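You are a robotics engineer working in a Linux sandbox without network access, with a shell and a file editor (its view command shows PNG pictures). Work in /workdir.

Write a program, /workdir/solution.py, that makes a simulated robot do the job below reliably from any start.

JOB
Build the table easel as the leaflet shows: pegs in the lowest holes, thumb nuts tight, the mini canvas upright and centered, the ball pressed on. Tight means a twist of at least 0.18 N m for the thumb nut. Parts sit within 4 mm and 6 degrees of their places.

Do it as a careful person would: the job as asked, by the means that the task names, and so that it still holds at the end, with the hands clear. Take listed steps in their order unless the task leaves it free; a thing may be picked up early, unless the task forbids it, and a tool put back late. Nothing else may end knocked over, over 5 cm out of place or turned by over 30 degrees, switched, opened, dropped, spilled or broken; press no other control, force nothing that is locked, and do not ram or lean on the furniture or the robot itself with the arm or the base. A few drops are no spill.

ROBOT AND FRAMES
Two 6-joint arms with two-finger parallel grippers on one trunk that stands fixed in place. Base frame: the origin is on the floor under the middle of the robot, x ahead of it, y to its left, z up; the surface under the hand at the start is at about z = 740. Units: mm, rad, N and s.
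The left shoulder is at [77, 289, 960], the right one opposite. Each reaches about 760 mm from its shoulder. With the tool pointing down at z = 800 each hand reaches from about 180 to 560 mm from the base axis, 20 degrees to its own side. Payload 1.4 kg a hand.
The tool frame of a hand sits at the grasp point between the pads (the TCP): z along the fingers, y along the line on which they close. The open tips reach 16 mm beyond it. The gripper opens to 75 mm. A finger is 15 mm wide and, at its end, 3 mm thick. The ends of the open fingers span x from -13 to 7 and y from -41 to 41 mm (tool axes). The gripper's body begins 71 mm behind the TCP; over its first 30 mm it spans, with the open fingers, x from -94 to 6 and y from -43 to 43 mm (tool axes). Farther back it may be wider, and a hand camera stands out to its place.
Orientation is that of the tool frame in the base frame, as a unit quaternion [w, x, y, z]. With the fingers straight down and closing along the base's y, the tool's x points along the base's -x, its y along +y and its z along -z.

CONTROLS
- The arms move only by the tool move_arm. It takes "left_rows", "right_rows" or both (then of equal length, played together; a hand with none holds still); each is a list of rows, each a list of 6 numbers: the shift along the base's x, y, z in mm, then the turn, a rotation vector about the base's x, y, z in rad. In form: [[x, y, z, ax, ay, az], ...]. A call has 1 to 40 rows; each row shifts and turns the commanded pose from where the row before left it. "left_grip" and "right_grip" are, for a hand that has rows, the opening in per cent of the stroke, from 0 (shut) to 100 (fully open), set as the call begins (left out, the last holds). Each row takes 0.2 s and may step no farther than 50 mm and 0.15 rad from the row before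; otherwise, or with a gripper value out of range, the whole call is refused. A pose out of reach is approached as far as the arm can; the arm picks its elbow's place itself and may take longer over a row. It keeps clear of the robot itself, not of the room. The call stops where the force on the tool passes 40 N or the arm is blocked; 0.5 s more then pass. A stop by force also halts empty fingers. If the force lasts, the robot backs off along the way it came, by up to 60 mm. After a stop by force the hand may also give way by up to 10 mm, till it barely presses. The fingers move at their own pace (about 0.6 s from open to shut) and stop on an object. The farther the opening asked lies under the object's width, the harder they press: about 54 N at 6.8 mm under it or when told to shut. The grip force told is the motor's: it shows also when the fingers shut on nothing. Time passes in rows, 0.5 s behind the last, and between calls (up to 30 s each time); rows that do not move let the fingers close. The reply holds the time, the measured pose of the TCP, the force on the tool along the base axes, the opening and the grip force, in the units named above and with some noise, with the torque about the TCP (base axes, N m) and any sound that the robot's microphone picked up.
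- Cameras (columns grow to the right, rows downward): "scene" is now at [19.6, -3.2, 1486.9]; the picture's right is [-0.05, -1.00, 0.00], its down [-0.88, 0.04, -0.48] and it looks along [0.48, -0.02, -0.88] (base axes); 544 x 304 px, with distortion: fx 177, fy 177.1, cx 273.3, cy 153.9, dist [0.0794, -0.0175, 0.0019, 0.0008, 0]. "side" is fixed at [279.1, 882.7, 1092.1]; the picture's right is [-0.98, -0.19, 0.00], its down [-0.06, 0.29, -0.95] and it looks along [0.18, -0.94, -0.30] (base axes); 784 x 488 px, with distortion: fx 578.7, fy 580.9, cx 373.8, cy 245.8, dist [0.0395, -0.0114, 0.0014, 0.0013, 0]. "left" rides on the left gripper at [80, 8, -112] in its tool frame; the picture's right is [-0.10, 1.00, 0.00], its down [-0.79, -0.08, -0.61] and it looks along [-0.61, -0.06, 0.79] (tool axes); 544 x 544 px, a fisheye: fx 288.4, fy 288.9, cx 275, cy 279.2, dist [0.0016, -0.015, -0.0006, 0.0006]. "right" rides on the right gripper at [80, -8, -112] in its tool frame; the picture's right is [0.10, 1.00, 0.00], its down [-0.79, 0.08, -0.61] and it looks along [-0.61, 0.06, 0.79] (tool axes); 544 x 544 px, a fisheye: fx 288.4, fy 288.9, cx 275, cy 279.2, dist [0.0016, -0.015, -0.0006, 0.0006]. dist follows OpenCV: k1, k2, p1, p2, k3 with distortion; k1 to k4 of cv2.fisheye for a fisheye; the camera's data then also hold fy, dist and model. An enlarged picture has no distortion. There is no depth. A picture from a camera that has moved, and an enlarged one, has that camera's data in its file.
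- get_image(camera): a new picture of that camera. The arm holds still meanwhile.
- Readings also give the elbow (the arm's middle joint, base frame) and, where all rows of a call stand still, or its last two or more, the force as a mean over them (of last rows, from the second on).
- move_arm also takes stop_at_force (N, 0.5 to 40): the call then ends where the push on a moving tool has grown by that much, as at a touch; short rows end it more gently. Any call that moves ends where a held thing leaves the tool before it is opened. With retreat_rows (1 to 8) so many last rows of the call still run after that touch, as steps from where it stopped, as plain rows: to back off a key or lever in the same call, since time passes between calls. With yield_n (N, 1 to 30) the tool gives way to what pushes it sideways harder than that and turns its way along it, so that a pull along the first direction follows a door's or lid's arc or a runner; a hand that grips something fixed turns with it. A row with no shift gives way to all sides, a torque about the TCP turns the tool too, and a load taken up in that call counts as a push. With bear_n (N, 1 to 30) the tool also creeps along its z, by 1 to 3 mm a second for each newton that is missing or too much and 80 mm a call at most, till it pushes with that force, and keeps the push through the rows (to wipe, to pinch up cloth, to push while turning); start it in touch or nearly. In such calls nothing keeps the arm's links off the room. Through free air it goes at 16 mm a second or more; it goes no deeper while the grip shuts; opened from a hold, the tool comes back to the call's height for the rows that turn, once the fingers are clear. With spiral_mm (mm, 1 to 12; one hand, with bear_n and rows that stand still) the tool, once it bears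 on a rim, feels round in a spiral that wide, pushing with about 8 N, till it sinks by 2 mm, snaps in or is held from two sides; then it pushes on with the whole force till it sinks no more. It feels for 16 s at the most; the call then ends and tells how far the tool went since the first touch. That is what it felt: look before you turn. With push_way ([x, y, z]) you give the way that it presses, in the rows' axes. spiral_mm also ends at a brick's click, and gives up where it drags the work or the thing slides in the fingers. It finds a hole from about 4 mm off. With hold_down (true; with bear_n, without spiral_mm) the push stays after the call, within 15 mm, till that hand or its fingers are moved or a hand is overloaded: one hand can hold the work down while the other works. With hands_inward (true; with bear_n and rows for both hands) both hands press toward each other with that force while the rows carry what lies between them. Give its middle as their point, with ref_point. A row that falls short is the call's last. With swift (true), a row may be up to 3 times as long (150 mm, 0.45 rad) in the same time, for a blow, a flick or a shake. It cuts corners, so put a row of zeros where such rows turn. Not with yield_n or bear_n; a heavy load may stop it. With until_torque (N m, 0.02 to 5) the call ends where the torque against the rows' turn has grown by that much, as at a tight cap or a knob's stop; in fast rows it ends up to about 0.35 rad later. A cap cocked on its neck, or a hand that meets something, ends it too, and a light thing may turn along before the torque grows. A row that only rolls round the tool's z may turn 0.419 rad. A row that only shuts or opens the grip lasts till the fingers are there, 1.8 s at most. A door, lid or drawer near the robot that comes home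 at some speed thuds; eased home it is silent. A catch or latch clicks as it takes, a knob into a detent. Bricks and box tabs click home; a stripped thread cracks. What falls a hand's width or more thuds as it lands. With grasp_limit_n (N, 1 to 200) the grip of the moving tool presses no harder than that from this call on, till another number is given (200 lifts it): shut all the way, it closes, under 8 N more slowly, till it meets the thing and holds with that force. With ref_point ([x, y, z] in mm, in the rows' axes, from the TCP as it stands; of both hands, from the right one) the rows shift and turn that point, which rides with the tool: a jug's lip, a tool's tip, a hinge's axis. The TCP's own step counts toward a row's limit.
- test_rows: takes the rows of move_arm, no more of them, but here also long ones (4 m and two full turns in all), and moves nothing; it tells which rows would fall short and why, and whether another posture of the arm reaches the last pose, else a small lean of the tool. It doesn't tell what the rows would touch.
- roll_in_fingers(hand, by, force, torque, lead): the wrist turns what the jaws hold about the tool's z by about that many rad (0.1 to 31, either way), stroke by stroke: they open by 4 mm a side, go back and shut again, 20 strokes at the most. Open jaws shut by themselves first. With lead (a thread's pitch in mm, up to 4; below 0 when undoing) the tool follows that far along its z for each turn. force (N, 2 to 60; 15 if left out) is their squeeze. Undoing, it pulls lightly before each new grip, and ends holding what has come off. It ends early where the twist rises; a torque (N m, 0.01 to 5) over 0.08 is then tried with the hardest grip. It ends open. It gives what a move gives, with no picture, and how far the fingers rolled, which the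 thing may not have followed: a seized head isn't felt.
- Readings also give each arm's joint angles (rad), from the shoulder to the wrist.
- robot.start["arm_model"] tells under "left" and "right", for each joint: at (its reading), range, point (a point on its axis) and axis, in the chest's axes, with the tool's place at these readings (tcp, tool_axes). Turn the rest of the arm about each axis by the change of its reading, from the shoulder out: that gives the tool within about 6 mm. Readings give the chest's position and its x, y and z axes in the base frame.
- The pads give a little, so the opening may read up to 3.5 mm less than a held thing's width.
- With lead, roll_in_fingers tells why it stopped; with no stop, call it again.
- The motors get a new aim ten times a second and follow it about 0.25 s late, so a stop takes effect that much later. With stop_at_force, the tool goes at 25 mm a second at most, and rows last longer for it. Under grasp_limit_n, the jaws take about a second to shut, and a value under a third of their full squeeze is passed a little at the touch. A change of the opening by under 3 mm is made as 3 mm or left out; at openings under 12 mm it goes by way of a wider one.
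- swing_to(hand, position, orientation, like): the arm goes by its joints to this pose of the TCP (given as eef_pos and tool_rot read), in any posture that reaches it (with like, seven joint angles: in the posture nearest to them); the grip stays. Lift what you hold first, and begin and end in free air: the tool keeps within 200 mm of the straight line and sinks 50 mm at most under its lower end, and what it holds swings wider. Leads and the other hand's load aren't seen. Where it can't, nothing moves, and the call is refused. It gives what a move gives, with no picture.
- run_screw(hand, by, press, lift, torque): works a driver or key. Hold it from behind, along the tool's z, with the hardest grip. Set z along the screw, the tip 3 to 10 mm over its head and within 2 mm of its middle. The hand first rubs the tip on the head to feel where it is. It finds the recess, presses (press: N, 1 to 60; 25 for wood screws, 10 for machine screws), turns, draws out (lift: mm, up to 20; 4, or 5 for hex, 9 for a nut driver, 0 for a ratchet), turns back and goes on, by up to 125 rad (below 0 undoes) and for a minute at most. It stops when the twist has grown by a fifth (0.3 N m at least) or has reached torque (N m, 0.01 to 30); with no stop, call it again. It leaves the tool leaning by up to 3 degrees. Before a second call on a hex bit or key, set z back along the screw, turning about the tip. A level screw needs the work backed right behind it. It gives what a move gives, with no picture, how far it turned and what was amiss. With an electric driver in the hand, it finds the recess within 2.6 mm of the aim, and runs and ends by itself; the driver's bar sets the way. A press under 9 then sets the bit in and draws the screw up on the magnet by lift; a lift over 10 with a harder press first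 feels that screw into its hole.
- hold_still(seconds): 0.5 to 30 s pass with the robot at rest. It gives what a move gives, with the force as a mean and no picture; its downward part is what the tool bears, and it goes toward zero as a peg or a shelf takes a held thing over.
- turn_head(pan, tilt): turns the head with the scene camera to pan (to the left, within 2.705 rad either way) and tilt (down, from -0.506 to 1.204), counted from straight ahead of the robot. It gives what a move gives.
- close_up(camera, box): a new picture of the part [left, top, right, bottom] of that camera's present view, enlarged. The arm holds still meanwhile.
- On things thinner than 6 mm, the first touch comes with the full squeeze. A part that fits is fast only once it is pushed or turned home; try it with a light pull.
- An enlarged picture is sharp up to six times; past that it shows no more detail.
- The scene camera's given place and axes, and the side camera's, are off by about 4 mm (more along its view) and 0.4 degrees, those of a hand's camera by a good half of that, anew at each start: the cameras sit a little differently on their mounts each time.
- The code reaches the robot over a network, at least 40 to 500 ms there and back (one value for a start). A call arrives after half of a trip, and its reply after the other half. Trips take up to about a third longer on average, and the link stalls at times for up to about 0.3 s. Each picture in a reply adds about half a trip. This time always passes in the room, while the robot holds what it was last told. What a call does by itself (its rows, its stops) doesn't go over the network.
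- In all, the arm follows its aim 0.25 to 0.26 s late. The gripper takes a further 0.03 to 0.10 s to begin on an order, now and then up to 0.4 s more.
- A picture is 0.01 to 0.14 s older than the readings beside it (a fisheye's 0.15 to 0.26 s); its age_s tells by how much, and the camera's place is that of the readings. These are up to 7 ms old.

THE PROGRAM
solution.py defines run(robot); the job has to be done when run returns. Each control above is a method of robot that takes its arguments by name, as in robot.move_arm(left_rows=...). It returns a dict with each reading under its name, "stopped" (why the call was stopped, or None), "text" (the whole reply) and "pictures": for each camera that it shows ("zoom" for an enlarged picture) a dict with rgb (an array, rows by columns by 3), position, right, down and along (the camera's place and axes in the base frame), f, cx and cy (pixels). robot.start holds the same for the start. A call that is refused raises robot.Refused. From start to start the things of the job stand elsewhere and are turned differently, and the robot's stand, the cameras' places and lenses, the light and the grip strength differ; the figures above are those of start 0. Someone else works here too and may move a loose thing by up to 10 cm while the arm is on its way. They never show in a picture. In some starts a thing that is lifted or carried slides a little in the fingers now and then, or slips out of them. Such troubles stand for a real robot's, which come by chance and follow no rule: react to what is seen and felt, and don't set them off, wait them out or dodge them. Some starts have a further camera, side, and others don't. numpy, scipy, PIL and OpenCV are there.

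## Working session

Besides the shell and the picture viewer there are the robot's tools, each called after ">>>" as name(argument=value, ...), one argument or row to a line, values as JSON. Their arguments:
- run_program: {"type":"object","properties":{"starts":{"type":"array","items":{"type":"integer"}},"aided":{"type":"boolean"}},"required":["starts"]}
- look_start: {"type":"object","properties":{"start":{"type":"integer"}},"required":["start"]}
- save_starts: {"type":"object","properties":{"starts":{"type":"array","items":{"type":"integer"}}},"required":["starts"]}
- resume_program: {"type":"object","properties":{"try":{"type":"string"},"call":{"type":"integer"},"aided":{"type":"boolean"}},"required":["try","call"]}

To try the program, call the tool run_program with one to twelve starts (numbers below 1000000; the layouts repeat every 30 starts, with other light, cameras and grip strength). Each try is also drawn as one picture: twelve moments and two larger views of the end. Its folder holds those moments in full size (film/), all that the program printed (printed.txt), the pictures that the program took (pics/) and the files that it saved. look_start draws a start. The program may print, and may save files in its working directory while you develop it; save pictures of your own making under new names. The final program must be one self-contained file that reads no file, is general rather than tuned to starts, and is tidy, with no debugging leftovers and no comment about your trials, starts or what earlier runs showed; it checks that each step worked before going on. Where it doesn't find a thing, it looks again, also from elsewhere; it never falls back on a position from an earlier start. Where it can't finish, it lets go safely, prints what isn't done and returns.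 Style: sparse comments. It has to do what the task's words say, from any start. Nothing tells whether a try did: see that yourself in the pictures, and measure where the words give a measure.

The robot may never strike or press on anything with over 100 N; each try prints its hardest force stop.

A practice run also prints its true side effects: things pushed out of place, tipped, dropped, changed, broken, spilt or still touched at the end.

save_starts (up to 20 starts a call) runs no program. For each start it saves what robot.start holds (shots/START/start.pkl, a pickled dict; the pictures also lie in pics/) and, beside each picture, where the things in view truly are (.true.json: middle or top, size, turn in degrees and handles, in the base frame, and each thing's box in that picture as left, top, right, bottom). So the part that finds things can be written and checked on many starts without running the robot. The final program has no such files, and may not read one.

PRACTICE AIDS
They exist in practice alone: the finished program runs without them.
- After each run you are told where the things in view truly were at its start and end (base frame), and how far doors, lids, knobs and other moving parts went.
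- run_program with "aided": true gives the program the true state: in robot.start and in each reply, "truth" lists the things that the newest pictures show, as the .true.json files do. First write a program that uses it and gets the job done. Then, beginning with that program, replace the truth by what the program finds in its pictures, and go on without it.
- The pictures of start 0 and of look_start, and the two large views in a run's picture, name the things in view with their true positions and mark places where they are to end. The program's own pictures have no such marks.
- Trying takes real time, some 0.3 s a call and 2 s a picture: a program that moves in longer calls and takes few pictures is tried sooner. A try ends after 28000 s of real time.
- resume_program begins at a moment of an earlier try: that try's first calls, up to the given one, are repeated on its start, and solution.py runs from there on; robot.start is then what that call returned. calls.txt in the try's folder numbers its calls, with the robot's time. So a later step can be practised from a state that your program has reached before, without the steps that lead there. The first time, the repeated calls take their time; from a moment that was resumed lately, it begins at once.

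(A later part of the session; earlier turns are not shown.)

```bash
cd /workdir && cat src/a_geom.py src/b_kin.py src/c_cam.py src/d_shape.py src/e_parts.py
```

```text
import math

import cv2
import numpy as np
from scipy import ndimage
from scipy.spatial import ConvexHull, cKDTree
from scipy.spatial.transform import Rotation

EX, EY, EZ = np.eye(3)
DEG = math.pi / 180
MM_DEG = np.array([1, 1, 1, DEG, DEG, DEG])
norm = np.linalg.norm


# ---------------------------------------------------------------- poses

def unit(v):
    v = np.asarray(v, float)
    return v / norm(v)


def rot(v):
    return cv2.Rodrigues(np.asarray(v, float).reshape(3, 1))[0]


def rotvec(R):
    return Rotation.from_matrix(R).as_rotvec()


def pose(p=(0, 0, 0), R=None):
    T = np.eye(4)
    T[:3, 3] = p
    if R is not None:
        T[:3, :3] = R
    return T


def shift(x=0.0, y=0.0, z=0.0):
    return pose((x, y, z))


def turn(axis, angle):
    return pose(R=rot(np.asarray(axis) * angle))


def inv(T):
    return pose(-T[:3, :3].T @ T[:3, 3], T[:3, :3].T)


def apply(T, pts):
    origin = T[:3, 3] if T.ndim == 2 else T[..., None, :3, 3]
    return np.asarray(pts, float) @ np.swapaxes(T[..., :3, :3], -1, -2) + origin


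def moved(T, d):
    T = np.array(T, float)
    T[..., :3, 3] += d
    return T


def frame(p, z, y):
    z = unit(z)
    x = unit(np.cross(y, z))
    return pose(p, np.column_stack([x, np.cross(z, x), z]))


def gap_between(A, B):
    """Shift and turn (base axes) that take pose A to pose B."""
    turned = B[..., :3, :3] @ np.swapaxes(A[..., :3, :3], -1, -2)
    return np.concatenate([B[..., :3, 3] - A[..., :3, 3], rotvec(turned)], -1)


def stepped(T, d):
    return pose(T[:3, 3] + d[:3], rot(d[3:]) @ T[:3, :3])


def line(A, B, n):
    d = gap_between(A, B)
    return np.array([stepped(A, d * i / n) for i in range(n + 1)])


def yaw_of(T):
    return math.atan2(T[1, 0], T[0, 0])


def wrap(a):
    return (a + math.pi) % (2 * math.pi) - math.pi


def from_reading(p, q):
    return pose(p, Rotation.from_quat([q[1], q[2], q[3], q[0]]).as_matrix())


# ---------------------------------------------------------------- arm kinematics

UPPER, FORE, FORE_BEND, WRIST, HAND, CRANK = 264.0, 252.24, 0.2402, 74.0, 166.4, 44.0
Q_LOW = np.array([-2.583, -1.535, 0.035, -1.535, 0.035, -2.059])
Q_HIGH = np.array([3.019, 2.059, 3.054, 1.535, 3.106, 2.059])
SIDE = {"left": 1.0, "right": -1.0}


def chain(hand, q):
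    """Joint points, joint axes and tool pose for six joint angles (or a stack of them)."""
    s = SIDE[hand]
    q = np.moveaxis(np.asarray(q, float), -1, 0)[..., None]
    out = np.cos(q[0]) * EX - s * np.sin(q[0]) * EY
    n = s * np.sin(q[0]) * EX + np.cos(q[0]) * EY

    def way(a):
        return np.sin(a) * out + np.cos(a) * EZ

    root = 0 * out + (60.0, 300.0 * s, 960.0)
    shoulder = root + 20 * out
    elbow = shoulder + UPPER * way(q[1])
    knuckle = elbow + FORE * way(q[1] + q[2] - FORE_BEND)
    pitch, tilt, roll = q[1] + q[2] + q[3], s * (q[4] - math.pi / 2), -s * q[5]
    d, a = way(pitch), way(pitch - math.pi / 2)
    wrist = knuckle + WRIST * d
    z, y0 = np.cos(tilt) * d + np.sin(tilt) * n, np.cos(tilt) * n - np.sin(tilt) * d
    x, y = np.sin(roll) * y0 - np.cos(roll) * a, np.cos(roll) * y0 + np.sin(roll) * a
    tool = np.zeros(out.shape[:-1] + (4, 4))
    tool[..., :3, :] = np.stack([x, y, z, wrist + HAND * z + CRANK * x], -1)
    tool[..., 3, 3] = 1
    points = np.stack([root, shoulder, elbow, knuckle, wrist, wrist], -2)
    return points, np.stack([0 * out - s * EZ, n, n, n, s * a, -s * z], -2), tool


def joints_for(hand, T, offset=0.0):
    """Elbow-up joint angles for a tool pose (or a stack), and the room (rad) left to the nearest limit."""
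    s = SIDE[hand]
    x, z = T[..., :3, 0], T[..., :3, 2]
    w = T[..., :3, 3] - HAND * z - CRANK * x - (60.0, 300.0 * s, 960.0)
    az = np.arctan2(w[..., 1], w[..., 0])

    def in_arm_plane(v):
        return (v[..., 0] * np.cos(az) + v[..., 1] * np.sin(az), v[..., 1] * np.cos(az) - v[..., 0] * np.sin(az),
                v[..., 2])

    (z_out, z_side, z_up), (x_out, x_side, x_up) = in_arm_plane(z), in_arm_plane(x)
    tilt, pitch = np.arcsin(np.clip(z_side, -1, 1)), np.arctan2(z_out, z_up) % (2 * math.pi)
    sin, cos = np.sin(pitch), np.cos(pitch)
    r, h = np.hypot(w[..., 0], w[..., 1]) - 20 - WRIST * sin, w[..., 2] - WRIST * cos
    span = np.hypot(r, h)
    bend = np.arccos(np.clip((span ** 2 - UPPER ** 2 - FORE ** 2) / (2 * UPPER * FORE), -1, 1))
    q2 = np.arctan2(r, h) - np.arctan2(FORE * np.sin(bend), UPPER + FORE * np.cos(bend))
    q3 = bend + FORE_BEND
    roll = np.arctan2(np.cos(tilt) * x_side - z_side * (sin * x_out + cos * x_up), cos * x_out - sin * x_up)
    q = np.stack([-s * az, q2, q3, pitch - q2 - q3, math.pi / 2 + s * tilt, -s * roll], -1)
    room = np.minimum(q - offset - Q_LOW, Q_HIGH - q + offset).min(-1)
    return q, np.minimum(room, (UPPER + FORE - span) / 100)


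# ---------------------------------------------------------------- cameras

class View:
    """One picture with its camera model; T is the camera's pose (right, down, along)."""

    def __init__(self, pic):
        self.rgb = np.asarray(pic["rgb"], np.uint8)
        self.smooth = self.rgb.astype(np.float32)
        self.h, self.w = self.rgb.shape[:2]
        u, _, vt = np.linalg.svd(np.column_stack([pic["right"], pic["down"], pic["along"]]))
        self.T = pose(pic["position"], u @ vt)
        self.f = np.array([pic["f"], pic.get("fy", pic["f"])], float)
        self.c = np.array([pic["cx"], pic["cy"]], float)
        self.dist = np.asarray(pic["dist"], float) if "dist" in pic else None
        self.fisheye = pic.get("model") == "fisheye"

    def _bend(self, t):
        k, t2 = self.dist, t * t
        return t * (1 + t2 * (k[0] + t2 * (k[1] + t2 * (k[2] + t2 * k[3]))))

    def _warp(self, n):
        k = self.dist
        x, y = n[..., 0], n[..., 1]
        r2 = np.minimum(x * x + y * y, 5.0)
        g = 1 + r2 * (k[0] + r2 * (k[1] + r2 * k[4]))
        return np.stack([x * g + 2 * k[2] * x * y + k[3] * (r2 + 2 * x * x),
                         y * g + k[2] * (r2 + 2 * y * y) + 2 * k[3] * x * y], -1)

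    def pixels(self, P):
        """Pixels of points given in the camera's own axes."""
        P = np.asarray(P, float)
        if self.fisheye:
            r = np.maximum(np.hypot(P[..., 0], P[..., 1]), 1e-9)
            n = P[..., :2] * (self._bend(np.minimum(np.arctan2(r, P[..., 2]), 1.8)) / r)[..., None]
        else:
            n = P[..., :2] / np.maximum(P[..., 2:], 1e-3)
            if self.dist is not None:
                n = self._warp(n)
        return n * self.f + self.c

    def project(self, P):
        return self.pixels(apply(inv(self.T), P))

    def rays(self, uv):
        """Unit rays in the camera's own axes."""
        n = (np.asarray(uv, float) - self.c) / self.f
        if self.fisheye:
            r = np.maximum(np.hypot(n[..., 0], n[..., 1]), 1e-9)
            t = r.copy()
            for _ in range(8):
                t += r - self._bend(t)
            return np.concatenate([n * (np.sin(t) / r)[..., None], np.cos(t)[..., None]], -1)
        m = n.copy()
        if self.dist is not None:
            for _ in range(15):
                m += n - self._warp(m)
        d = np.concatenate([m, np.ones_like(m[..., :1])], -1)
        return d / norm(d, axis=-1, keepdims=True)

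    def on_level(self, uv, z):
        d = self.rays(uv) @ self.T[:3, :3].T
        return self.T[:3, 3] + d * ((z - self.T[2, 3]) / np.minimum(d[..., 2:], -1e-3))

    def box_around(self, P, least=50):
        """A square part of the picture that holds points given in the camera's own axes."""
        uv = np.clip(self.pixels(P), 0, (self.w, self.h))
        half = min(max(least, (uv.max(0) - uv.min(0)).max() / 2), min(self.w, self.h) / 2)
        middle = np.clip((uv.max(0) + uv.min(0)) / 2, half, (self.w - half, self.h - half))
        return [int(v) for v in np.r_[middle - half, middle + half]]


# ---------------------------------------------------------------- shapes

GREY, WOOD, BROWN, RED, BRASS, BLUE, WHITE, STEEL, BLACK = range(9)
CHROMA = np.array([[0, 0], [.28, .12], [.23, .15], [.48, .5], [.4, .1], [-.42, -.12], [.02, .01], [0, 0], [0, 0]])
SHARP, ROUND, RIM, HIDDEN = range(4)


class Shape:
    """Convex solids with the edges that a camera can see on them."""

    def __init__(self, tint):
        self.tint = tint
        self.verts, self.planes = np.zeros((0, 3)), np.zeros((0, 4))
        self.first, self.tints, self.hulls = [], [], []
        self.edges, self.sides, self.kinds = [], [], []

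    def solid(self, pts, tint=None, T=np.eye(4), seen=True, smooth=0.7):
        pts = apply(T, pts)
        hull = ConvexHull(pts)
        eq, base = hull.equations, len(self.verts)
        for i, simplex in enumerate(hull.simplices):
            for k, j in enumerate(hull.neighbors[i]):
                cos = eq[i, :3] @ eq[j, :3]
                if j > i and cos < 0.99999 and seen:
                    self.edges.append(np.delete(simplex, k) + base)
                    self.sides.append([eq[i, :3], eq[j, :3]])
                    self.kinds.append(SHARP if cos < smooth else ROUND)
        self.first.append(len(self.planes))
        self.tints.append(self.tint if tint is None else tint)
        self.hulls.append(pts)
        self.planes = np.vstack([self.planes, np.unique(eq.round(5), axis=0)])
        self.verts = np.vstack([self.verts, pts])
        return self

    def box(self, xs, ys, zs, **kw):
        return self.solid([(x, y, z) for x in xs for y in ys for z in zs], **kw)

    def bar(self, levels, **kw):
        """Rectangular sections (half width, half depth, z) joined along z."""
        return self.solid([(sx * a, sy * b, z) for a, b, z in levels for sx in (-1, 1) for sy in (-1, 1)], **kw)

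    def lathe(self, levels, n=20, **kw):
        a = np.arange(n) * 2 * math.pi / n
        grow = 2 / (1 + math.cos(math.pi / n))
        return self.solid([(grow * r * math.cos(t), grow * r * math.sin(t), z) for r, z in levels for t in a], **kw)

    def rim(self, pts, T):
        """The mouth of a hole: a loop in the plane z = 0 of T, anticlockwise seen from +z."""
        base, n = len(self.verts), len(pts)
        pts = np.array([(x, y, 0.0) for x, y in pts])
        for i in range(n):
            inward = unit(np.cross(EZ, pts[(i + 1) % n] - pts[i]))
            self.edges.append(np.array([i, (i + 1) % n]) + base)
            self.sides.append([T[:3, 2], T[:3, :3] @ inward])
            self.kinds.append(RIM)
        self.verts = np.vstack([self.verts, apply(T, pts)])
        return self

    def slot(self, a, b, T):
        return self.rim([(-a, -b), (a, -b), (a, b), (-a, b)], T)

    def bore(self, r, T):
        return self.rim([(r * math.cos(t), r * math.sin(t)) for t in np.arange(16) * math.pi / 8], T)

    def done(self):
        self.edges = np.array(self.edges, int).reshape(-1, 2)
        self.sides = np.array(self.sides, float).reshape(-1, 2, 3)
        self.kinds, self.tints = np.array(self.kinds, int), np.array(self.tints, int)
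        self.low, self.high = self.verts.min(0), self.verts.max(0)
        self.centre = (self.low + self.high) / 2
        self.radius = norm(self.verts - self.centre, axis=1).max()
        return self

    def cast(self, origin, rays):
        """Distance, normal and tint where rays (own axes) first meet the shape."""
        n, d = self.planes[:, :3], self.planes[:, 3]
        den = rays @ n.T
        den[np.abs(den) < 1e-9] = 1e-9
        t = -(n @ origin + d) / den
        entry = np.where(den < 0, t, -np.inf)
        near = np.maximum.reduceat(entry, self.first, axis=1)
        far = np.minimum.reduceat(np.where(den > 0, t, np.inf), self.first, axis=1)
        near = np.where((near < far) & (near > 0), near, np.inf)
        which = near.argmin(1)
        dist = near[np.arange(len(rays)), which]
        face = np.abs(entry - np.where(np.isfinite(dist), dist, 0)[:, None]).argmin(1)
        return dist, n[face], self.tints[which]

    def distance(self, pts):
        """A lower bound of the points' distance from the shape, negative inside."""
        d = pts @ self.planes[:, :3].T + self.planes[:, 3]
        return np.maximum.reduceat(d, self.first, axis=1).min(1)

    def cloud(self, step):
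        """Points about `step` apart on the surface, corners first."""
        pts = [self.verts]
        for hull in self.hulls:
            for a, b, c in hull[ConvexHull(hull).simplices]:
                n = int(max(norm(a - b), norm(b - c), norm(c - a)) / step * 2) + 1
                u, v = (w[:, None] / n for w in np.triu_indices(n + 1))
                pts.append(a * u + b * (v - u) + c * (1 - v))
        pts = np.vstack(pts)
        pts = pts[self.distance(pts) > -0.1]
        tree, keep = cKDTree(pts), np.ones(len(pts), bool)
        for i in range(len(pts)):
            if keep[i]:
                keep[tree.query_ball_point(pts[i], 0.7 * step)] = False
                keep[i] = True
        return pts[keep]


# ---------------------------------------------------------------- the kit and the gripper

TABLE = 740.0
BEAM = shift(0, -22.67, 45) @ turn(EX, -10 * DEG)
SOCKET_X, SOCKET_DEPTH = 65.0, 24.0
LEDGE_HOLES, CLAMP_HOLE = 13.7, 13.0


def eased_box(xs, ys, zs, c=0.8):
    corners = np.array([(x, y, z) for x in xs for y in ys for z in zs], float)
    return [p - np.sign(p - corners.mean(0)) * c * (1 - e) for p in corners for e in np.eye(3)]


def kit_shapes():
    base = Shape(WOOD).box((-105, 105), (-17, 17), (-30, 0), T=BEAM).slot(11.25, 6.25, BEAM)
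    base.solid(eased_box((-83.3, 83.3), (57.7, 79.4), (5.5, 18.5)), smooth=0.5)
    ledge = Shape(WOOD).box((-110, 110), (-0.8, 28), (0, 20)).box((-110, 110), (-28, -0.8), (0, 12))
    ledge.box((-110, 110), (-28, -22), (12, 19.6)).slot(11.9, 6.85, shift(0, LEDGE_HOLES, 20))
    rail = Shape(WOOD).box((-85, 85), (-14.5, 14.5), (0, 16)).slot(11.85, 6.7, shift(0, 0, 16))
    clamp = Shape(WOOD).box((-25, 25), (-29, 29), (7, 27)).slot(11.7, 6.6, shift(0, CLAMP_HOLE, 27))
    upright = Shape(WOOD).bar([(6.5, 6.5, 0), (8, 8, 3.1), (8, 8, 145), (6.8, 6.8, 148.4)], smooth=0.8)
    upright.lathe([(2.8, 148.4), (2.8, 176)], n=12, tint=STEEL)
    holder = Shape(BLUE).box((-110, 110), (-10, 10), (0, 6), seen=False)
    for k in (-1, 1):
        base.solid(eased_box((k * 83.3, k * 105), (-87.4, 87.4), (3.8, 20.6)), smooth=0.5)
        base.slot(8.25, 8.25, BEAM @ shift(k * SOCKET_X))
        ledge.slot(8.8, 8.8, shift(k * SOCKET_X, LEDGE_HOLES, 20))
        rail.slot(3.7, 3.7, shift(k * SOCKET_X, 0, 16))
        clamp.box((-25, 25), (k * 23.2, k * 29), (0, 7))
        holder.box((-110, 110), (k * 10, k * 35), (0, 30))
        for z in (42, 62, 82):
            upright.bore(3, shift(0, k * 8, z) @ turn(EX, -k * math.pi / 2))
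    mast = Shape(BROWN).bar([(8.1, 3.5, 0), (11, 6, 7), (11, 6, 245.8), (9.4, 4.4, 247.5)], smooth=0.8)
    mast.lathe([(3.9, 247.5), (3.9, 256)], n=16)
    peg = Shape(RED).lathe([(7, 0), (7, 13.2)]).lathe([(2.75, 13.2), (2.75, 35), (1.7, 38)], n=16)
    nut = Shape(BRASS).lathe([(12.7, 4.2), (12.7, 13.3), (12, 14)], n=24, smooth=0.8)
    nut.lathe([(7.7, 0), (7.7, 4.2)]).bore(3.2, shift(0, 0, 14))
    ball = Shape(RED).lathe([(13 * math.cos(a), 10 + 13 * math.sin(a)) for a in np.linspace(-0.87, 1.5, 12)], n=24)
    canvas = Shape(WHITE).box((-100, 100), (-8.9, 9), (0, 150))
    canvas.box((-100, 100), (-9, -8.9), (0, 150), tint=BLUE, seen=False)
    block = Shape(BLUE).box((-40, 40), (-20, 20), (0, 30))
    shapes = dict(base=base, upright=upright, peg=peg, ledge=ledge, rail=rail, nut=nut, mast=mast, canvas=canvas,
                  clamp=clamp, ball=ball, holder=holder, block=block)
    return {name: s.done() for name, s in shapes.items()}


def finger_shape(gap, sides=(-1, 1), end=3):
    sections = [(15.95, -6, 0.3, 3.3), (-8.9, -25.4, 0.4, 7.55), (-41.5, -57.6, 3.4, 21.3), (-57, -98, 3.4, 24)]
    s = Shape(BLACK)
    for k in sides:
        for i in range(end):
            s.solid([(x, k * (gap / 2 + y), z) for z, rear, inner, outer in sections[i:i + 2]
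                     for x in (rear, 5.7) for y in (inner, outer)], smooth=-1, seen=i < 2)
    return s.done()


def hand_cloud():
    """Balls that cover the gripper: centres, their shift per mm of opening, and radii."""
    body = Shape(BLACK).box((-90, 2), (-40, 40), (-83, -62)).box((-87, -77), (-7, 7), (-105, -83))
    body.lathe([(25, -185), (25, -83)], T=shift(-44)).box((-20, 80), (-5, 5), (-123, -121))
    body.box((79, 95), (-14, 14), (-126, -108))
    pieces = [(body.done().cloud(14), 0, 7)]
    for k in (-1, 1):
        whole = finger_shape(0, [k]).cloud(12)
        pieces += [(finger_shape(0, [k], 1).cloud(6), k, 0), (whole[whole[:, 2] < -12], k, 1.5)]
    return (np.vstack([p for p, _, _ in pieces]), np.concatenate([np.full(len(p), k / 2) for p, k, _ in pieces]),
            np.concatenate([np.full(len(p), float(r)) for p, _, r in pieces]))


SHAPES = kit_shapes()
CLOUDS = {name: s.cloud(max(7.0, s.radius / 9)) for name, s in SHAPES.items()}
HAND_BODY = Shape(BLACK).box((-98, 7), (-45, 45), (-90, -57)).lathe([(31, -230), (31, -90)], n=8, T=shift(-44)).done()
HAND_POINTS, HAND_SLIDE, HAND_RADII = hand_cloud()
```

```bash
cd /workdir && cat src/f_fit.py src/g_arm.py
```

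```text
# ---------------------------------------------------------------- fitting shapes to pictures

class Node:
    """A frame hung on a parent. play (6 x k) spans its uncertain shift and turn about `pivot`, in its own axes."""

    def __init__(self, T, parent=None, shape=None, play=None, pivot=None):
        self.T, self.parent, self.shape = np.array(T, float), parent, shape
        self.loosen(play, pivot)

    def loosen(self, play=None, pivot=None):
        play = np.zeros(6) if play is None else np.asarray(play, float)
        if play.ndim == 1:
            play = np.diag(play * MM_DEG)[:, play > 0]
        self.play, self.pivot = play, np.zeros(3) if pivot is None else np.asarray(pivot, float)
        self.x = np.zeros(play.shape[1])
        return self

    def local(self):
        if not self.x.size:
            return self.T
        d = self.play @ self.x
        R = rot(d[3:])
        return self.T @ pose(d[:3] + self.pivot - R @ self.pivot, R)

    def world(self):
        return self.local() if self.parent is None else self.parent.world() @ self.local()

    def ancestry(self):
        return [self] + ([] if self.parent is None else self.parent.ancestry())

    def put(self, T, parent=None, play=None):
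        self.T, self.parent = np.array(T, float), parent
        return self.loosen(play, None if self.shape is None else self.shape.centre)


def first_hit(bodies, C, rays):
    """What rays from the camera C meet first: distance, normal (camera axes) and tint."""
    dist, normal, tint = np.full(len(rays), np.inf), np.zeros((len(rays), 3)), np.full(len(rays), GREY)
    for body in bodies:
        M = inv(body.world()) @ C
        own = rays @ M[:3, :3].T
        to = body.shape.centre - M[:3, 3]
        k = np.flatnonzero(to @ to - np.maximum(own @ to, 0) ** 2 < body.shape.radius ** 2)
        if k.size:
            d, n, t = body.shape.cast(M[:3, 3], own[k])
            closer = d < dist[k]
            k = k[closer]
            dist[k], normal[k], tint[k] = d[closer], n[closer] @ M[:3, :3], t[closer]
    return dist, normal, tint


class Trace:
    """Points on the visible edges of one body in one view, and the picture's edges near each of them."""

    def __init__(self, view, body, bodies, reach, most=420):
        self.view, self.body, self.hung_on = view, body, body.ancestry() + view.node.ancestry()
        shape, C = body.shape, view.node.world()
        M = inv(C) @ body.world()
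        a, b = shape.verts[shape.edges[:, 0]], shape.verts[shape.edges[:, 1]]
        to_eye = inv(M)[:3, 3] - (a + b) / 2
        to_eye /= norm(to_eye, axis=1, keepdims=True)
        facing = np.einsum("ijk,ik->ij", shape.sides, to_eye)
        fronts = (facing > 0).sum(1)
        live = np.where(shape.kinds == RIM, facing[:, 0] > 0.15, np.where(shape.kinds == SHARP, fronts > 0, fronts == 1))
        e = np.flatnonzero(live)
        steps = np.maximum(1, (norm(b[e] - a[e], axis=1) / 0.5).astype(int))
        part = (np.arange(steps.sum()) - np.repeat(np.cumsum(steps) - steps, steps) + 0.5) / np.repeat(steps, steps)
        e, steps = np.repeat(e, steps), np.repeat(steps, steps)
        P = a[e] + (b[e] - a[e]) * part[:, None]
        Pc = apply(M, P)
        uv = view.pixels(Pc)
        along = view.pixels(apply(M, P + (b[e] - a[e]) / steps[:, None])) - uv
        length = norm(along, axis=1)
        ok = (Pc[:, 2] > 0.35 * norm(Pc, axis=1)) & (uv > 4).all(1) & (uv < (view.w - 5, view.h - 5)).all(1)
        run = np.cumsum(length * ok)
        self.pace = max(2.5, run[-1] / most) if run.size else 2.5
        k = np.flatnonzero(np.diff(np.floor(run / self.pace), prepend=0) > 0)
        e, P, Pc, uv, part = e[k], P[k], Pc[k], uv[k], part[k]
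        along = along[k] / length[k, None]
        across = along[:, ::-1] * (-1, 1)

        depth = norm(Pc, axis=1)
        rays = np.vstack([Pc / depth[:, None], view.rays(uv - 1.2 * across), view.rays(uv + 1.2 * across)])
        dist, normal, tint = (v.reshape(3, len(P), *v.shape[1:]) for v in first_hit(bodies, C, rays))
        rim = shape.kinds[e] == RIM
        self.colour = CHROMA[tint[2]] - CHROMA[tint[1]]
        self.shade = (tint[1] == BLACK) * 1.0 - (tint[2] == BLACK)
        inward = view.pixels(apply(M, P + 0.1 * shape.sides[e, 1])) - uv
        self.shade[rim] = -np.sign((inward * across).sum(1))[rim]
        self.colour[rim] = 0
        crease = (normal[1] * normal[2]).sum(1) < 0.85
        step = np.abs(np.minimum(dist[1], 1e4) - np.minimum(dist[2], 1e4)) > 6 + 8 * depth / view.f[0]
        self.worth = np.where(rim | (tint[1] != tint[2]), 1.0, np.where(crease, 0.6, 0.3 * step))
        clear = (dist[0] > depth - 0.8) & (np.minimum(dist[1], dist[2]) > depth - 3 - 10 * depth / view.f[0])
        k = np.flatnonzero(clear & (self.worth > 0))
        self.edge, self.part, self.P, self.uv, self.across = e[k], part[k], P[k], uv[k], across[k]
        self.colour, self.shade, self.worth = self.colour[k], self.shade[k], self.worth[k]
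        self.scale = view.f[0] / depth[k]
        self.at, self.score = np.zeros((len(k), 5)), np.zeros((len(k), 5))
        if k.size:
            self._search(along[k], reach)

    def _search(self, along, reach):
        s = np.arange(-2 * int(reach + 4), 2 * int(reach + 4) + 1) * 0.5
        path = self.uv[:, None] + s[None, :, None] * self.across[:, None]
        rgb = sum(cv2.remap(self.view.smooth, (path + t * along[:, None]).astype(np.float32), None, cv2.INTER_LINEAR,
                            borderMode=cv2.BORDER_REPLICATE) for t in (-1.3, 0, 1.3)) / 3
        slope = norm(ndimage.gaussian_filter1d(rgb, 1.5, axis=1, order=1), axis=2)
        total = rgb.sum(2) + 24
        chroma = np.stack([rgb[..., 0] - rgb[..., 2], rgb[..., 0] - rgb[..., 1]], -1) / total[..., None]
        d_light = np.log(np.roll(total, -3, 1) / np.roll(total, 3, 1))
        d_chroma = np.roll(chroma, -4, 1) - np.roll(chroma, 4, 1)
        size = (self.colour ** 2).sum(1)[:, None]
        match = (d_chroma * self.colour[:, None]).sum(2) / np.maximum(size, 1e-6)
        plain = np.where(self.shade[:, None] == 0, np.abs(d_light) / 0.2, d_light * self.shade[:, None] / 0.3)
        plain = np.clip(plain, 0, 1)
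        score = np.where(size > 0.02, np.clip(2.0 * match, 0, 1) * 0.85 + 0.15 * plain * (match > -0.1), 0.8 * plain)
        left, right = np.roll(slope, 1, 1), np.roll(slope, -1, 1)
        peak = (slope > left) & (slope >= right) & (slope > 0.7) & (np.abs(s) <= reach)
        score = score * peak * np.sqrt(slope / ndimage.maximum_filter1d(slope + 1e-6, 9, axis=1))
        best = np.argsort(-score * (1 - 0.3 * np.abs(s) / reach), axis=1)[:, :5]
        fine = s + 0.25 * (left - right) / np.minimum(left - 2 * slope + right, -1e-6)
        self.at, self.score = np.take_along_axis(fine, best, 1), np.take_along_axis(score, best, 1)

    def offsets(self):
        M = inv(self.view.node.world()) @ self.body.world()
        return ((self.view.pixels(apply(M, self.P)) - self.uv) * self.across).sum(1)


class Fit:
    """Moves the loose nodes until the targets' edges lie on the edges in the views."""

    def __init__(self, views, targets, others=(), reach=6.0, rounds=3):
        bodies = list(targets) + [b for b in others if b not in targets]
        chained = [n for b in list(targets) + [v.node for v in views] for n in b.ancestry()]
        self.nodes = [n for n in dict.fromkeys(chained) if n.x.size]
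        self.cuts = np.cumsum([0] + [n.x.size for n in self.nodes])
        self.cov = np.eye(self.cuts[-1])
        for i in range(rounds):
            self.traces = []
            for v in views:
                for b in targets:
                    far = norm(apply(b.world(), b.shape.centre) - v.node.world()[:3, 3])
                    span = float(np.clip(reach * 0.35 ** i * v.f[0] / far, 3, 60))
                    t = Trace(v, b, bodies, span)
                    t.span = span
                    if len(t.P):
                        self.traces.append(t)
            if self.traces:
                self._solve(i == 0)

    def _put(self, x):
        for n, a, b in zip(self.nodes, self.cuts, self.cuts[1:]):
            n.x = x[a:b].copy()

    def _solve(self, wide):
        def stack(f):
            return np.concatenate([f(t) for t in self.traces])

        x0 = np.concatenate([np.zeros(0)] + [n.x for n in self.nodes])
        at, score, worth = stack(lambda t: t.at), stack(lambda t: t.score), stack(lambda t: t.worth)
        span = stack(lambda t: np.full(len(t.P), t.span))
        floor = stack(lambda t: np.maximum(0.6, 0.14 * t.scale))
        weight = worth * stack(lambda t: np.minimum(1.0, t.pace / t.scale / 3) * 0.5)
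        J = np.zeros((len(at), len(x0)))
        for node, first in zip(self.nodes, self.cuts):
            for i in range(node.x.size):
                node.x[i] += 1e-3
                J[:, first + i] = stack(lambda t: t.offsets() * 1e3 if node in t.hung_on else np.zeros(len(t.P)))
                node.x[i] -= 1e-3

        def agreement(d, sigma):
            r = at - (J @ d)[:, None]
            return r, score * np.exp(-0.5 * (r / sigma[:, None]) ** 2)

        def settle(d, spreads):
            H = np.eye(len(x0))
            for spread in spreads:
                sigma = np.maximum(span * spread, floor)
                r, p = agreement(d, sigma)
                p = p / (p.sum(1, keepdims=True) + 0.15) * (weight / sigma ** 2)[:, None]
                H = (J.T * p.sum(1)) @ J + np.eye(len(x0))
                d = d + np.linalg.solve(H, J.T @ (p * r).sum(1) - x0 - d)
            merit = 2 * weight @ agreement(d, 1.5 * floor)[1].max(1, initial=0) - 0.5 * (x0 + d) @ (x0 + d)
            return merit, d, H

        tries = [settle(np.zeros(len(x0)), np.geomspace(top, 0.02, 14)) for top in (0.6, 0.3, 0.12)]
        if wide and len(x0):
            rng = np.random.default_rng(0)
            seeds = rng.normal(size=(200, len(x0))) * rng.uniform(0.3, 1.5, (200, 1))
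            seeds /= np.maximum(1, np.sqrt(((seeds @ J.T / span) ** 2).mean(1)) / 0.6)[:, None]
            rank = [weight @ agreement(d, np.maximum(0.15 * span, floor))[1].max(1) for d in seeds]
            tries += [settle(seeds[i], np.geomspace(0.2, 0.02, 12)) for i in np.argsort(rank)[-8:]]
        _, d, H = max(tries, key=lambda t: t[0])
        self._put(x0 + d)
        self.cov = np.linalg.inv(H)
        hit, i = agreement(d, 1.8 * floor)[1].max(1, initial=0), 0
        for t in self.traces:
            t.hit, i = hit[i:i + len(t.P)], i + len(t.P)

    def quality(self, body, longest=np.inf):
        """The share of a body's expected edges, up to some length, that were found."""
        found = expected = 0.0
        for t in self.traces:
            if t.body is body:
                ends = body.shape.verts[body.shape.edges[t.edge]]
                w = t.worth ** 2 * t.pace * (norm(ends[:, 0] - ends[:, 1], axis=1) < longest)
                found, expected = found + w @ np.minimum(t.hit / 0.6, 1), expected + w.sum()
        return found / (expected + 8)

    def likeness(self, body):
        """A quality that gives holes and ends more say, to tell a part from its mirror image."""
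        return self.quality(body) + 0.5 * self.quality(body, 26)

    def own_cov(self, node):
        a = self.cuts[self.nodes.index(node)]
        return self.cov[a:a + node.x.size, a:a + node.x.size]

    def keep(self, node):
        """Makes the fitted pose, and what is left of its uncertainty, the node's new starting point."""
        play = node.play @ np.linalg.cholesky(self.own_cov(node))
        node.T = node.local()
        node.loosen(play, node.pivot)

    def spread(self, f):
        """The covariance of a vector function of the nodes' poses."""
        x0 = np.concatenate([np.zeros(0)] + [n.x for n in self.nodes])
        f0, G = f(), []
        for i in range(len(x0)):
            self._put(x0 + 1e-3 * np.eye(len(x0))[i])
            G.append((f() - f0) * 1e3)
        self._put(x0)
        G = np.array(G).reshape(len(x0), len(f0))
        return G.T @ self.cov @ G


# ---------------------------------------------------------------- an arm and the errors of its readings

# Shift and turn of the arm's foot and of its tool, joint offsets, and joint sag per N m.
ERROR_MEAN = np.r_[np.zeros(18), np.array([0, 0.03, 0.02, 0.33, 1.1, 0]) * DEG]
ERROR_SPREAD = np.r_[(12, 6, 6, 1, 1.5, 1.5) * MM_DEG, (1.3, 1.3, 1.3, 0.3, 0.3, 1) * MM_DEG,
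                     np.array([1.3, 1, 0.7, 4.5, 1.3, 1.3, 0, 0.03, 0.04, 0.12, 0.25, 0]) * DEG]
SCATTER = np.diag(((0.6, 0.6, 0.6, 0.12, 0.12, 0.15) * MM_DEG) ** 2)
BACKLASH = 0.11 * DEG
LINK_WEIGHTS = np.array([14.4, 9.6, 4.6, 3.9, 6.9])
PARKED = np.array([-0.7, 0, 1.5, 1.4, 1.57, 0])
STILL = [0.0] * 6
OCTAHEDRON = np.vstack([np.eye(3), -np.eye(3)])


def weight_torques(hand, q):
    P, A, T = chain(hand, q)
    centres = np.concatenate([(P[..., 1:4, :] + P[..., 2:5, :]) / 2, P[..., 4:5, :], apply(T, [(-40, 0, -80)])], -2)
    carried = np.triu(np.ones((6, 5)), -1) * LINK_WEIGHTS
    lever = (carried @ centres - carried.sum(1)[:, None] * P) / 1000
    return lever[..., 0] * A[..., 1] - lever[..., 1] * A[..., 0]


class Arm:
    """Moves one arm in true coordinates; its error model is learnt from what its camera sees."""

    def __init__(self, robot, hand):
        self.robot, self.hand = robot, hand
        self.x, self.cov, self.sightings = np.zeros(24), np.eye(24), []
        self.foot, self.tip, self.offset, self.sag = self._unpack(self.x)
        self.bias, self.bias_at, self.slack, self.q_read = np.zeros(6), np.zeros(6), 0.0, None
        self.tool, self.held = Node(np.eye(4)), None
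        self.fingers, self.body = Node(np.eye(4), self.tool), Node(np.eye(4), self.tool, HAND_BODY)
        self.take(robot.start)
        self.aim, self.aim_votes = self.read, 5
        self.full_view = View(robot.start["pictures"][hand])
        self.told_mount = inv(self.read) @ self.full_view.T
        self.lens = self.full_view.node = Node(self.told_mount, self.tool, play=[2, 2, 3.3, 0.25, 0.25, 0.25])

    def _unpack(self, x):
        p, root = ERROR_MEAN + ERROR_SPREAD * x, shift(60, 300 * SIDE[self.hand], 960)
        return root @ pose(p[:3], rot(p[3:6])) @ inv(root), pose(p[6:9], rot(p[9:12])), p[12:18], p[18:]

    def model(self, q_read, x):
        foot, tip, offset, sag = self._unpack(x)
        return foot @ chain(self.hand, q_read + offset + sag * weight_torques(self.hand, q_read))[2] @ tip

    def slopes(self, q_read):
        T = self.model(q_read, self.x)
        return np.stack([gap_between(T, self.model(q_read, self.x + 1e-3 * e)) * 1e3 for e in np.eye(24)], -1)

    def links(self, q):
        P, A, T = chain(self.hand, q)
        return apply(self.foot, P), A @ self.foot[:3, :3].T, self.foot @ T @ self.tip

    def joints(self, T):
        """True joint angles for true tool poses, and the room left to the limits."""
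        return joints_for(self.hand, inv(self.foot) @ T @ inv(self.tip), self.offset)

    def _bias(self, q):
        return self.bias * math.exp(-((q - self.bias_at) ** 2).sum() / 0.5)

    def _locate(self):
        self.q = self.q_read + self.offset + self.sag * weight_torques(self.hand, self.q_read)
        self.q[0] += self.slack
        self.T = stepped(self.links(self.q)[2], self._bias(self.q))
        self.tool.put(self.T)

    def _read_at(self, T):
        q = joints_for(self.hand, T)[0]
        if self.q_read is not None:
            self.slack = float(np.clip(self.slack - (q[0] - self.q_read[0]), -BACKLASH, BACKLASH))
        self.read, self.q_read = T, q
        self._locate()

    def take(self, reply):
        self._read_at(from_reading(reply[self.hand + "_eef_pos"], reply[self.hand + "_tool_rot"]))
        self.gap = reply[self.hand + "_finger_gap"]
        self.stopped = reply["stopped"] or ("out of reach" if "out of reach" in reply["text"] else None)
        self.force = np.array(reply.get(self.hand + "_mean force", reply[self.hand + "_wrist_force"]))
        self.fingers.shape = finger_shape(self.gap)
        return reply

    def snap(self, points=None):
        """A picture from the hand, enlarged around the given points; the tool is left loose for fitting."""
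        if points is None:
            view = View(self.robot.get_image(camera=self.hand)["pictures"][self.hand])
        else:
            box = self.full_view.box_around(apply(inv(self.lens.world()), points))
            view = View(self.robot.close_up(camera=self.hand, box=box)["pictures"]["zoom"])
        self._read_at(view.T @ inv(self.told_mount))
        view.node = self.lens
        self.loosen()
        return view

    def loosen(self):
        J, own = self.slopes(self._q_taut()), np.kron(np.eye(2), self.T[:3, :3].T)
        self.tool.put(self.T, play=own @ np.linalg.cholesky(J @ self.cov @ J.T + 2 * SCATTER))

    def _q_taut(self):
        return self.q_read + self.slack * np.eye(6)[0]

    def learn(self, fit, lasting=True):
        """Takes over the tool pose found by a fit, and refines the error model with it."""
        T, tool = self.tool.world(), self.tool
        if lasting:
            inverse = np.linalg.inv(fit.own_cov(tool))
            spread = np.linalg.inv(inverse - 0.98 * np.eye(6))
            play = np.kron(np.eye(2), tool.T[:3, :3]) @ tool.play
            weight = np.linalg.inv(np.linalg.cholesky(play @ spread @ play.T + SCATTER))
            self.sightings.append((self._q_taut(), stepped(tool.T, play @ spread @ inverse @ tool.x), weight))
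            self._refit()
        self.bias = np.zeros(6)
        self._locate()
        self.bias, self.bias_at = gap_between(self.T, T), self.q
        self._locate()

    def _refit(self):
        q, seen, weight = (np.array(v) for v in zip(*self.sightings))
        for _ in range(3):
            r = (weight @ gap_between(self.model(q, self.x), seen)[..., None])[..., 0]
            trust = 1 / np.sqrt(1 + (r ** 2).sum(1) / 30)
            trust[-1] = max(trust[-1], len(q) < 4)
            J, r = (weight @ self.slopes(q) * trust[:, None, None]).reshape(-1, 24), (r * trust[:, None]).ravel()
            self.cov = np.linalg.inv(J.T @ J + np.eye(24))
            self.x = self.x + self.cov @ (J.T @ r - self.x)
        self.foot, self.tip, self.offset, self.sag = self._unpack(self.x)

    def _rows(self, qs):
        q_read = qs - self.offset - self.sag * weight_torques(self.hand, qs - self.offset)
        slack, last = self.slack, self.q[0]
        for q, row in zip(qs, q_read):
            slack, last = float(np.clip(slack - 2 * (q[0] - last), -BACKLASH, BACKLASH)), q[0]
            row[0] -= slack
        poses = np.concatenate([self.aim[None], chain(self.hand, q_read)[2]])
        rows = []
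        for d in gap_between(poses[:-1], poses[1:]):
            n = int(max(norm(d[:3]) / 45, norm(d[3:]) / 0.14)) + 1
            rows += [list(d / n)] * n
        return rows

    def play(self, rows, gap=None, trust=0.15, pushing=None, **options):
        """Runs rows and tracks where the command brings the arm to rest.

        trust is the weight of the last reading, which tells nothing along a direction of pushing.
        """
        if gap is not None:
            options[self.hand + "_grip"] = float(np.clip(gap / 0.75, 0, 100))
        for i in range(0, len(rows), 40):
            reply = self.take(self.robot.move_arm(**{self.hand + "_rows": rows[i:i + 40]}, **options))
            if self.stopped or "bear_n" in options:
                self.lose_aim()
                return reply
            for row in rows[i:i + 40]:
                self.aim = stepped(self.aim, np.array(row))
        if trust and np.any(rows):
            self.aim_votes += 1
            d = gap_between(self.aim, self.read)
            if pushing is not None:
                d[:3] -= (d[:3] @ pushing) * pushing
            self.aim = stepped(self.aim, d * max(trust, 1 / self.aim_votes))
        return reply

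    def lose_aim(self):
        self.aim, self.aim_votes = self.read, 0

    def follow(self, corners, gap=None):
        qs, last = [], self.q
        for q in corners:
            n = int(np.abs(q - last).max() / 0.07) + 2
            ease = np.linspace(0, 1, n + 1)[1:]
            qs += [last + (q - last) * (0.5 * t + 0.5 * t * t * (3 - 2 * t)) for t in ease] + [q]
            last = q
        return self.play(self._rows(np.array(qs)) + [STILL], gap)

    def trace(self, poses, rest=2, wait=0, **options):
        """Moves through true tool poses, with rows of standing still before and after."""
        poses = np.array([stepped(P, -self._bias(q)) for P, q in zip(poses, self.joints(poses)[0])])
        return self.play([STILL] * wait + self._rows(self.joints(poses)[0]) + [STILL] * rest, **options)

    def slide(self, T, step=12.0, rest=2, **options):
        d = gap_between(self.T, T)
        return self.trace(line(self.T, T, int(max(norm(d[:3]), 300 * norm(d[3:])) / step) + 1)[1:], rest, **options)

    def set_gap(self, gap, **options):
        return self.play([STILL] * 4, gap, **options)
```

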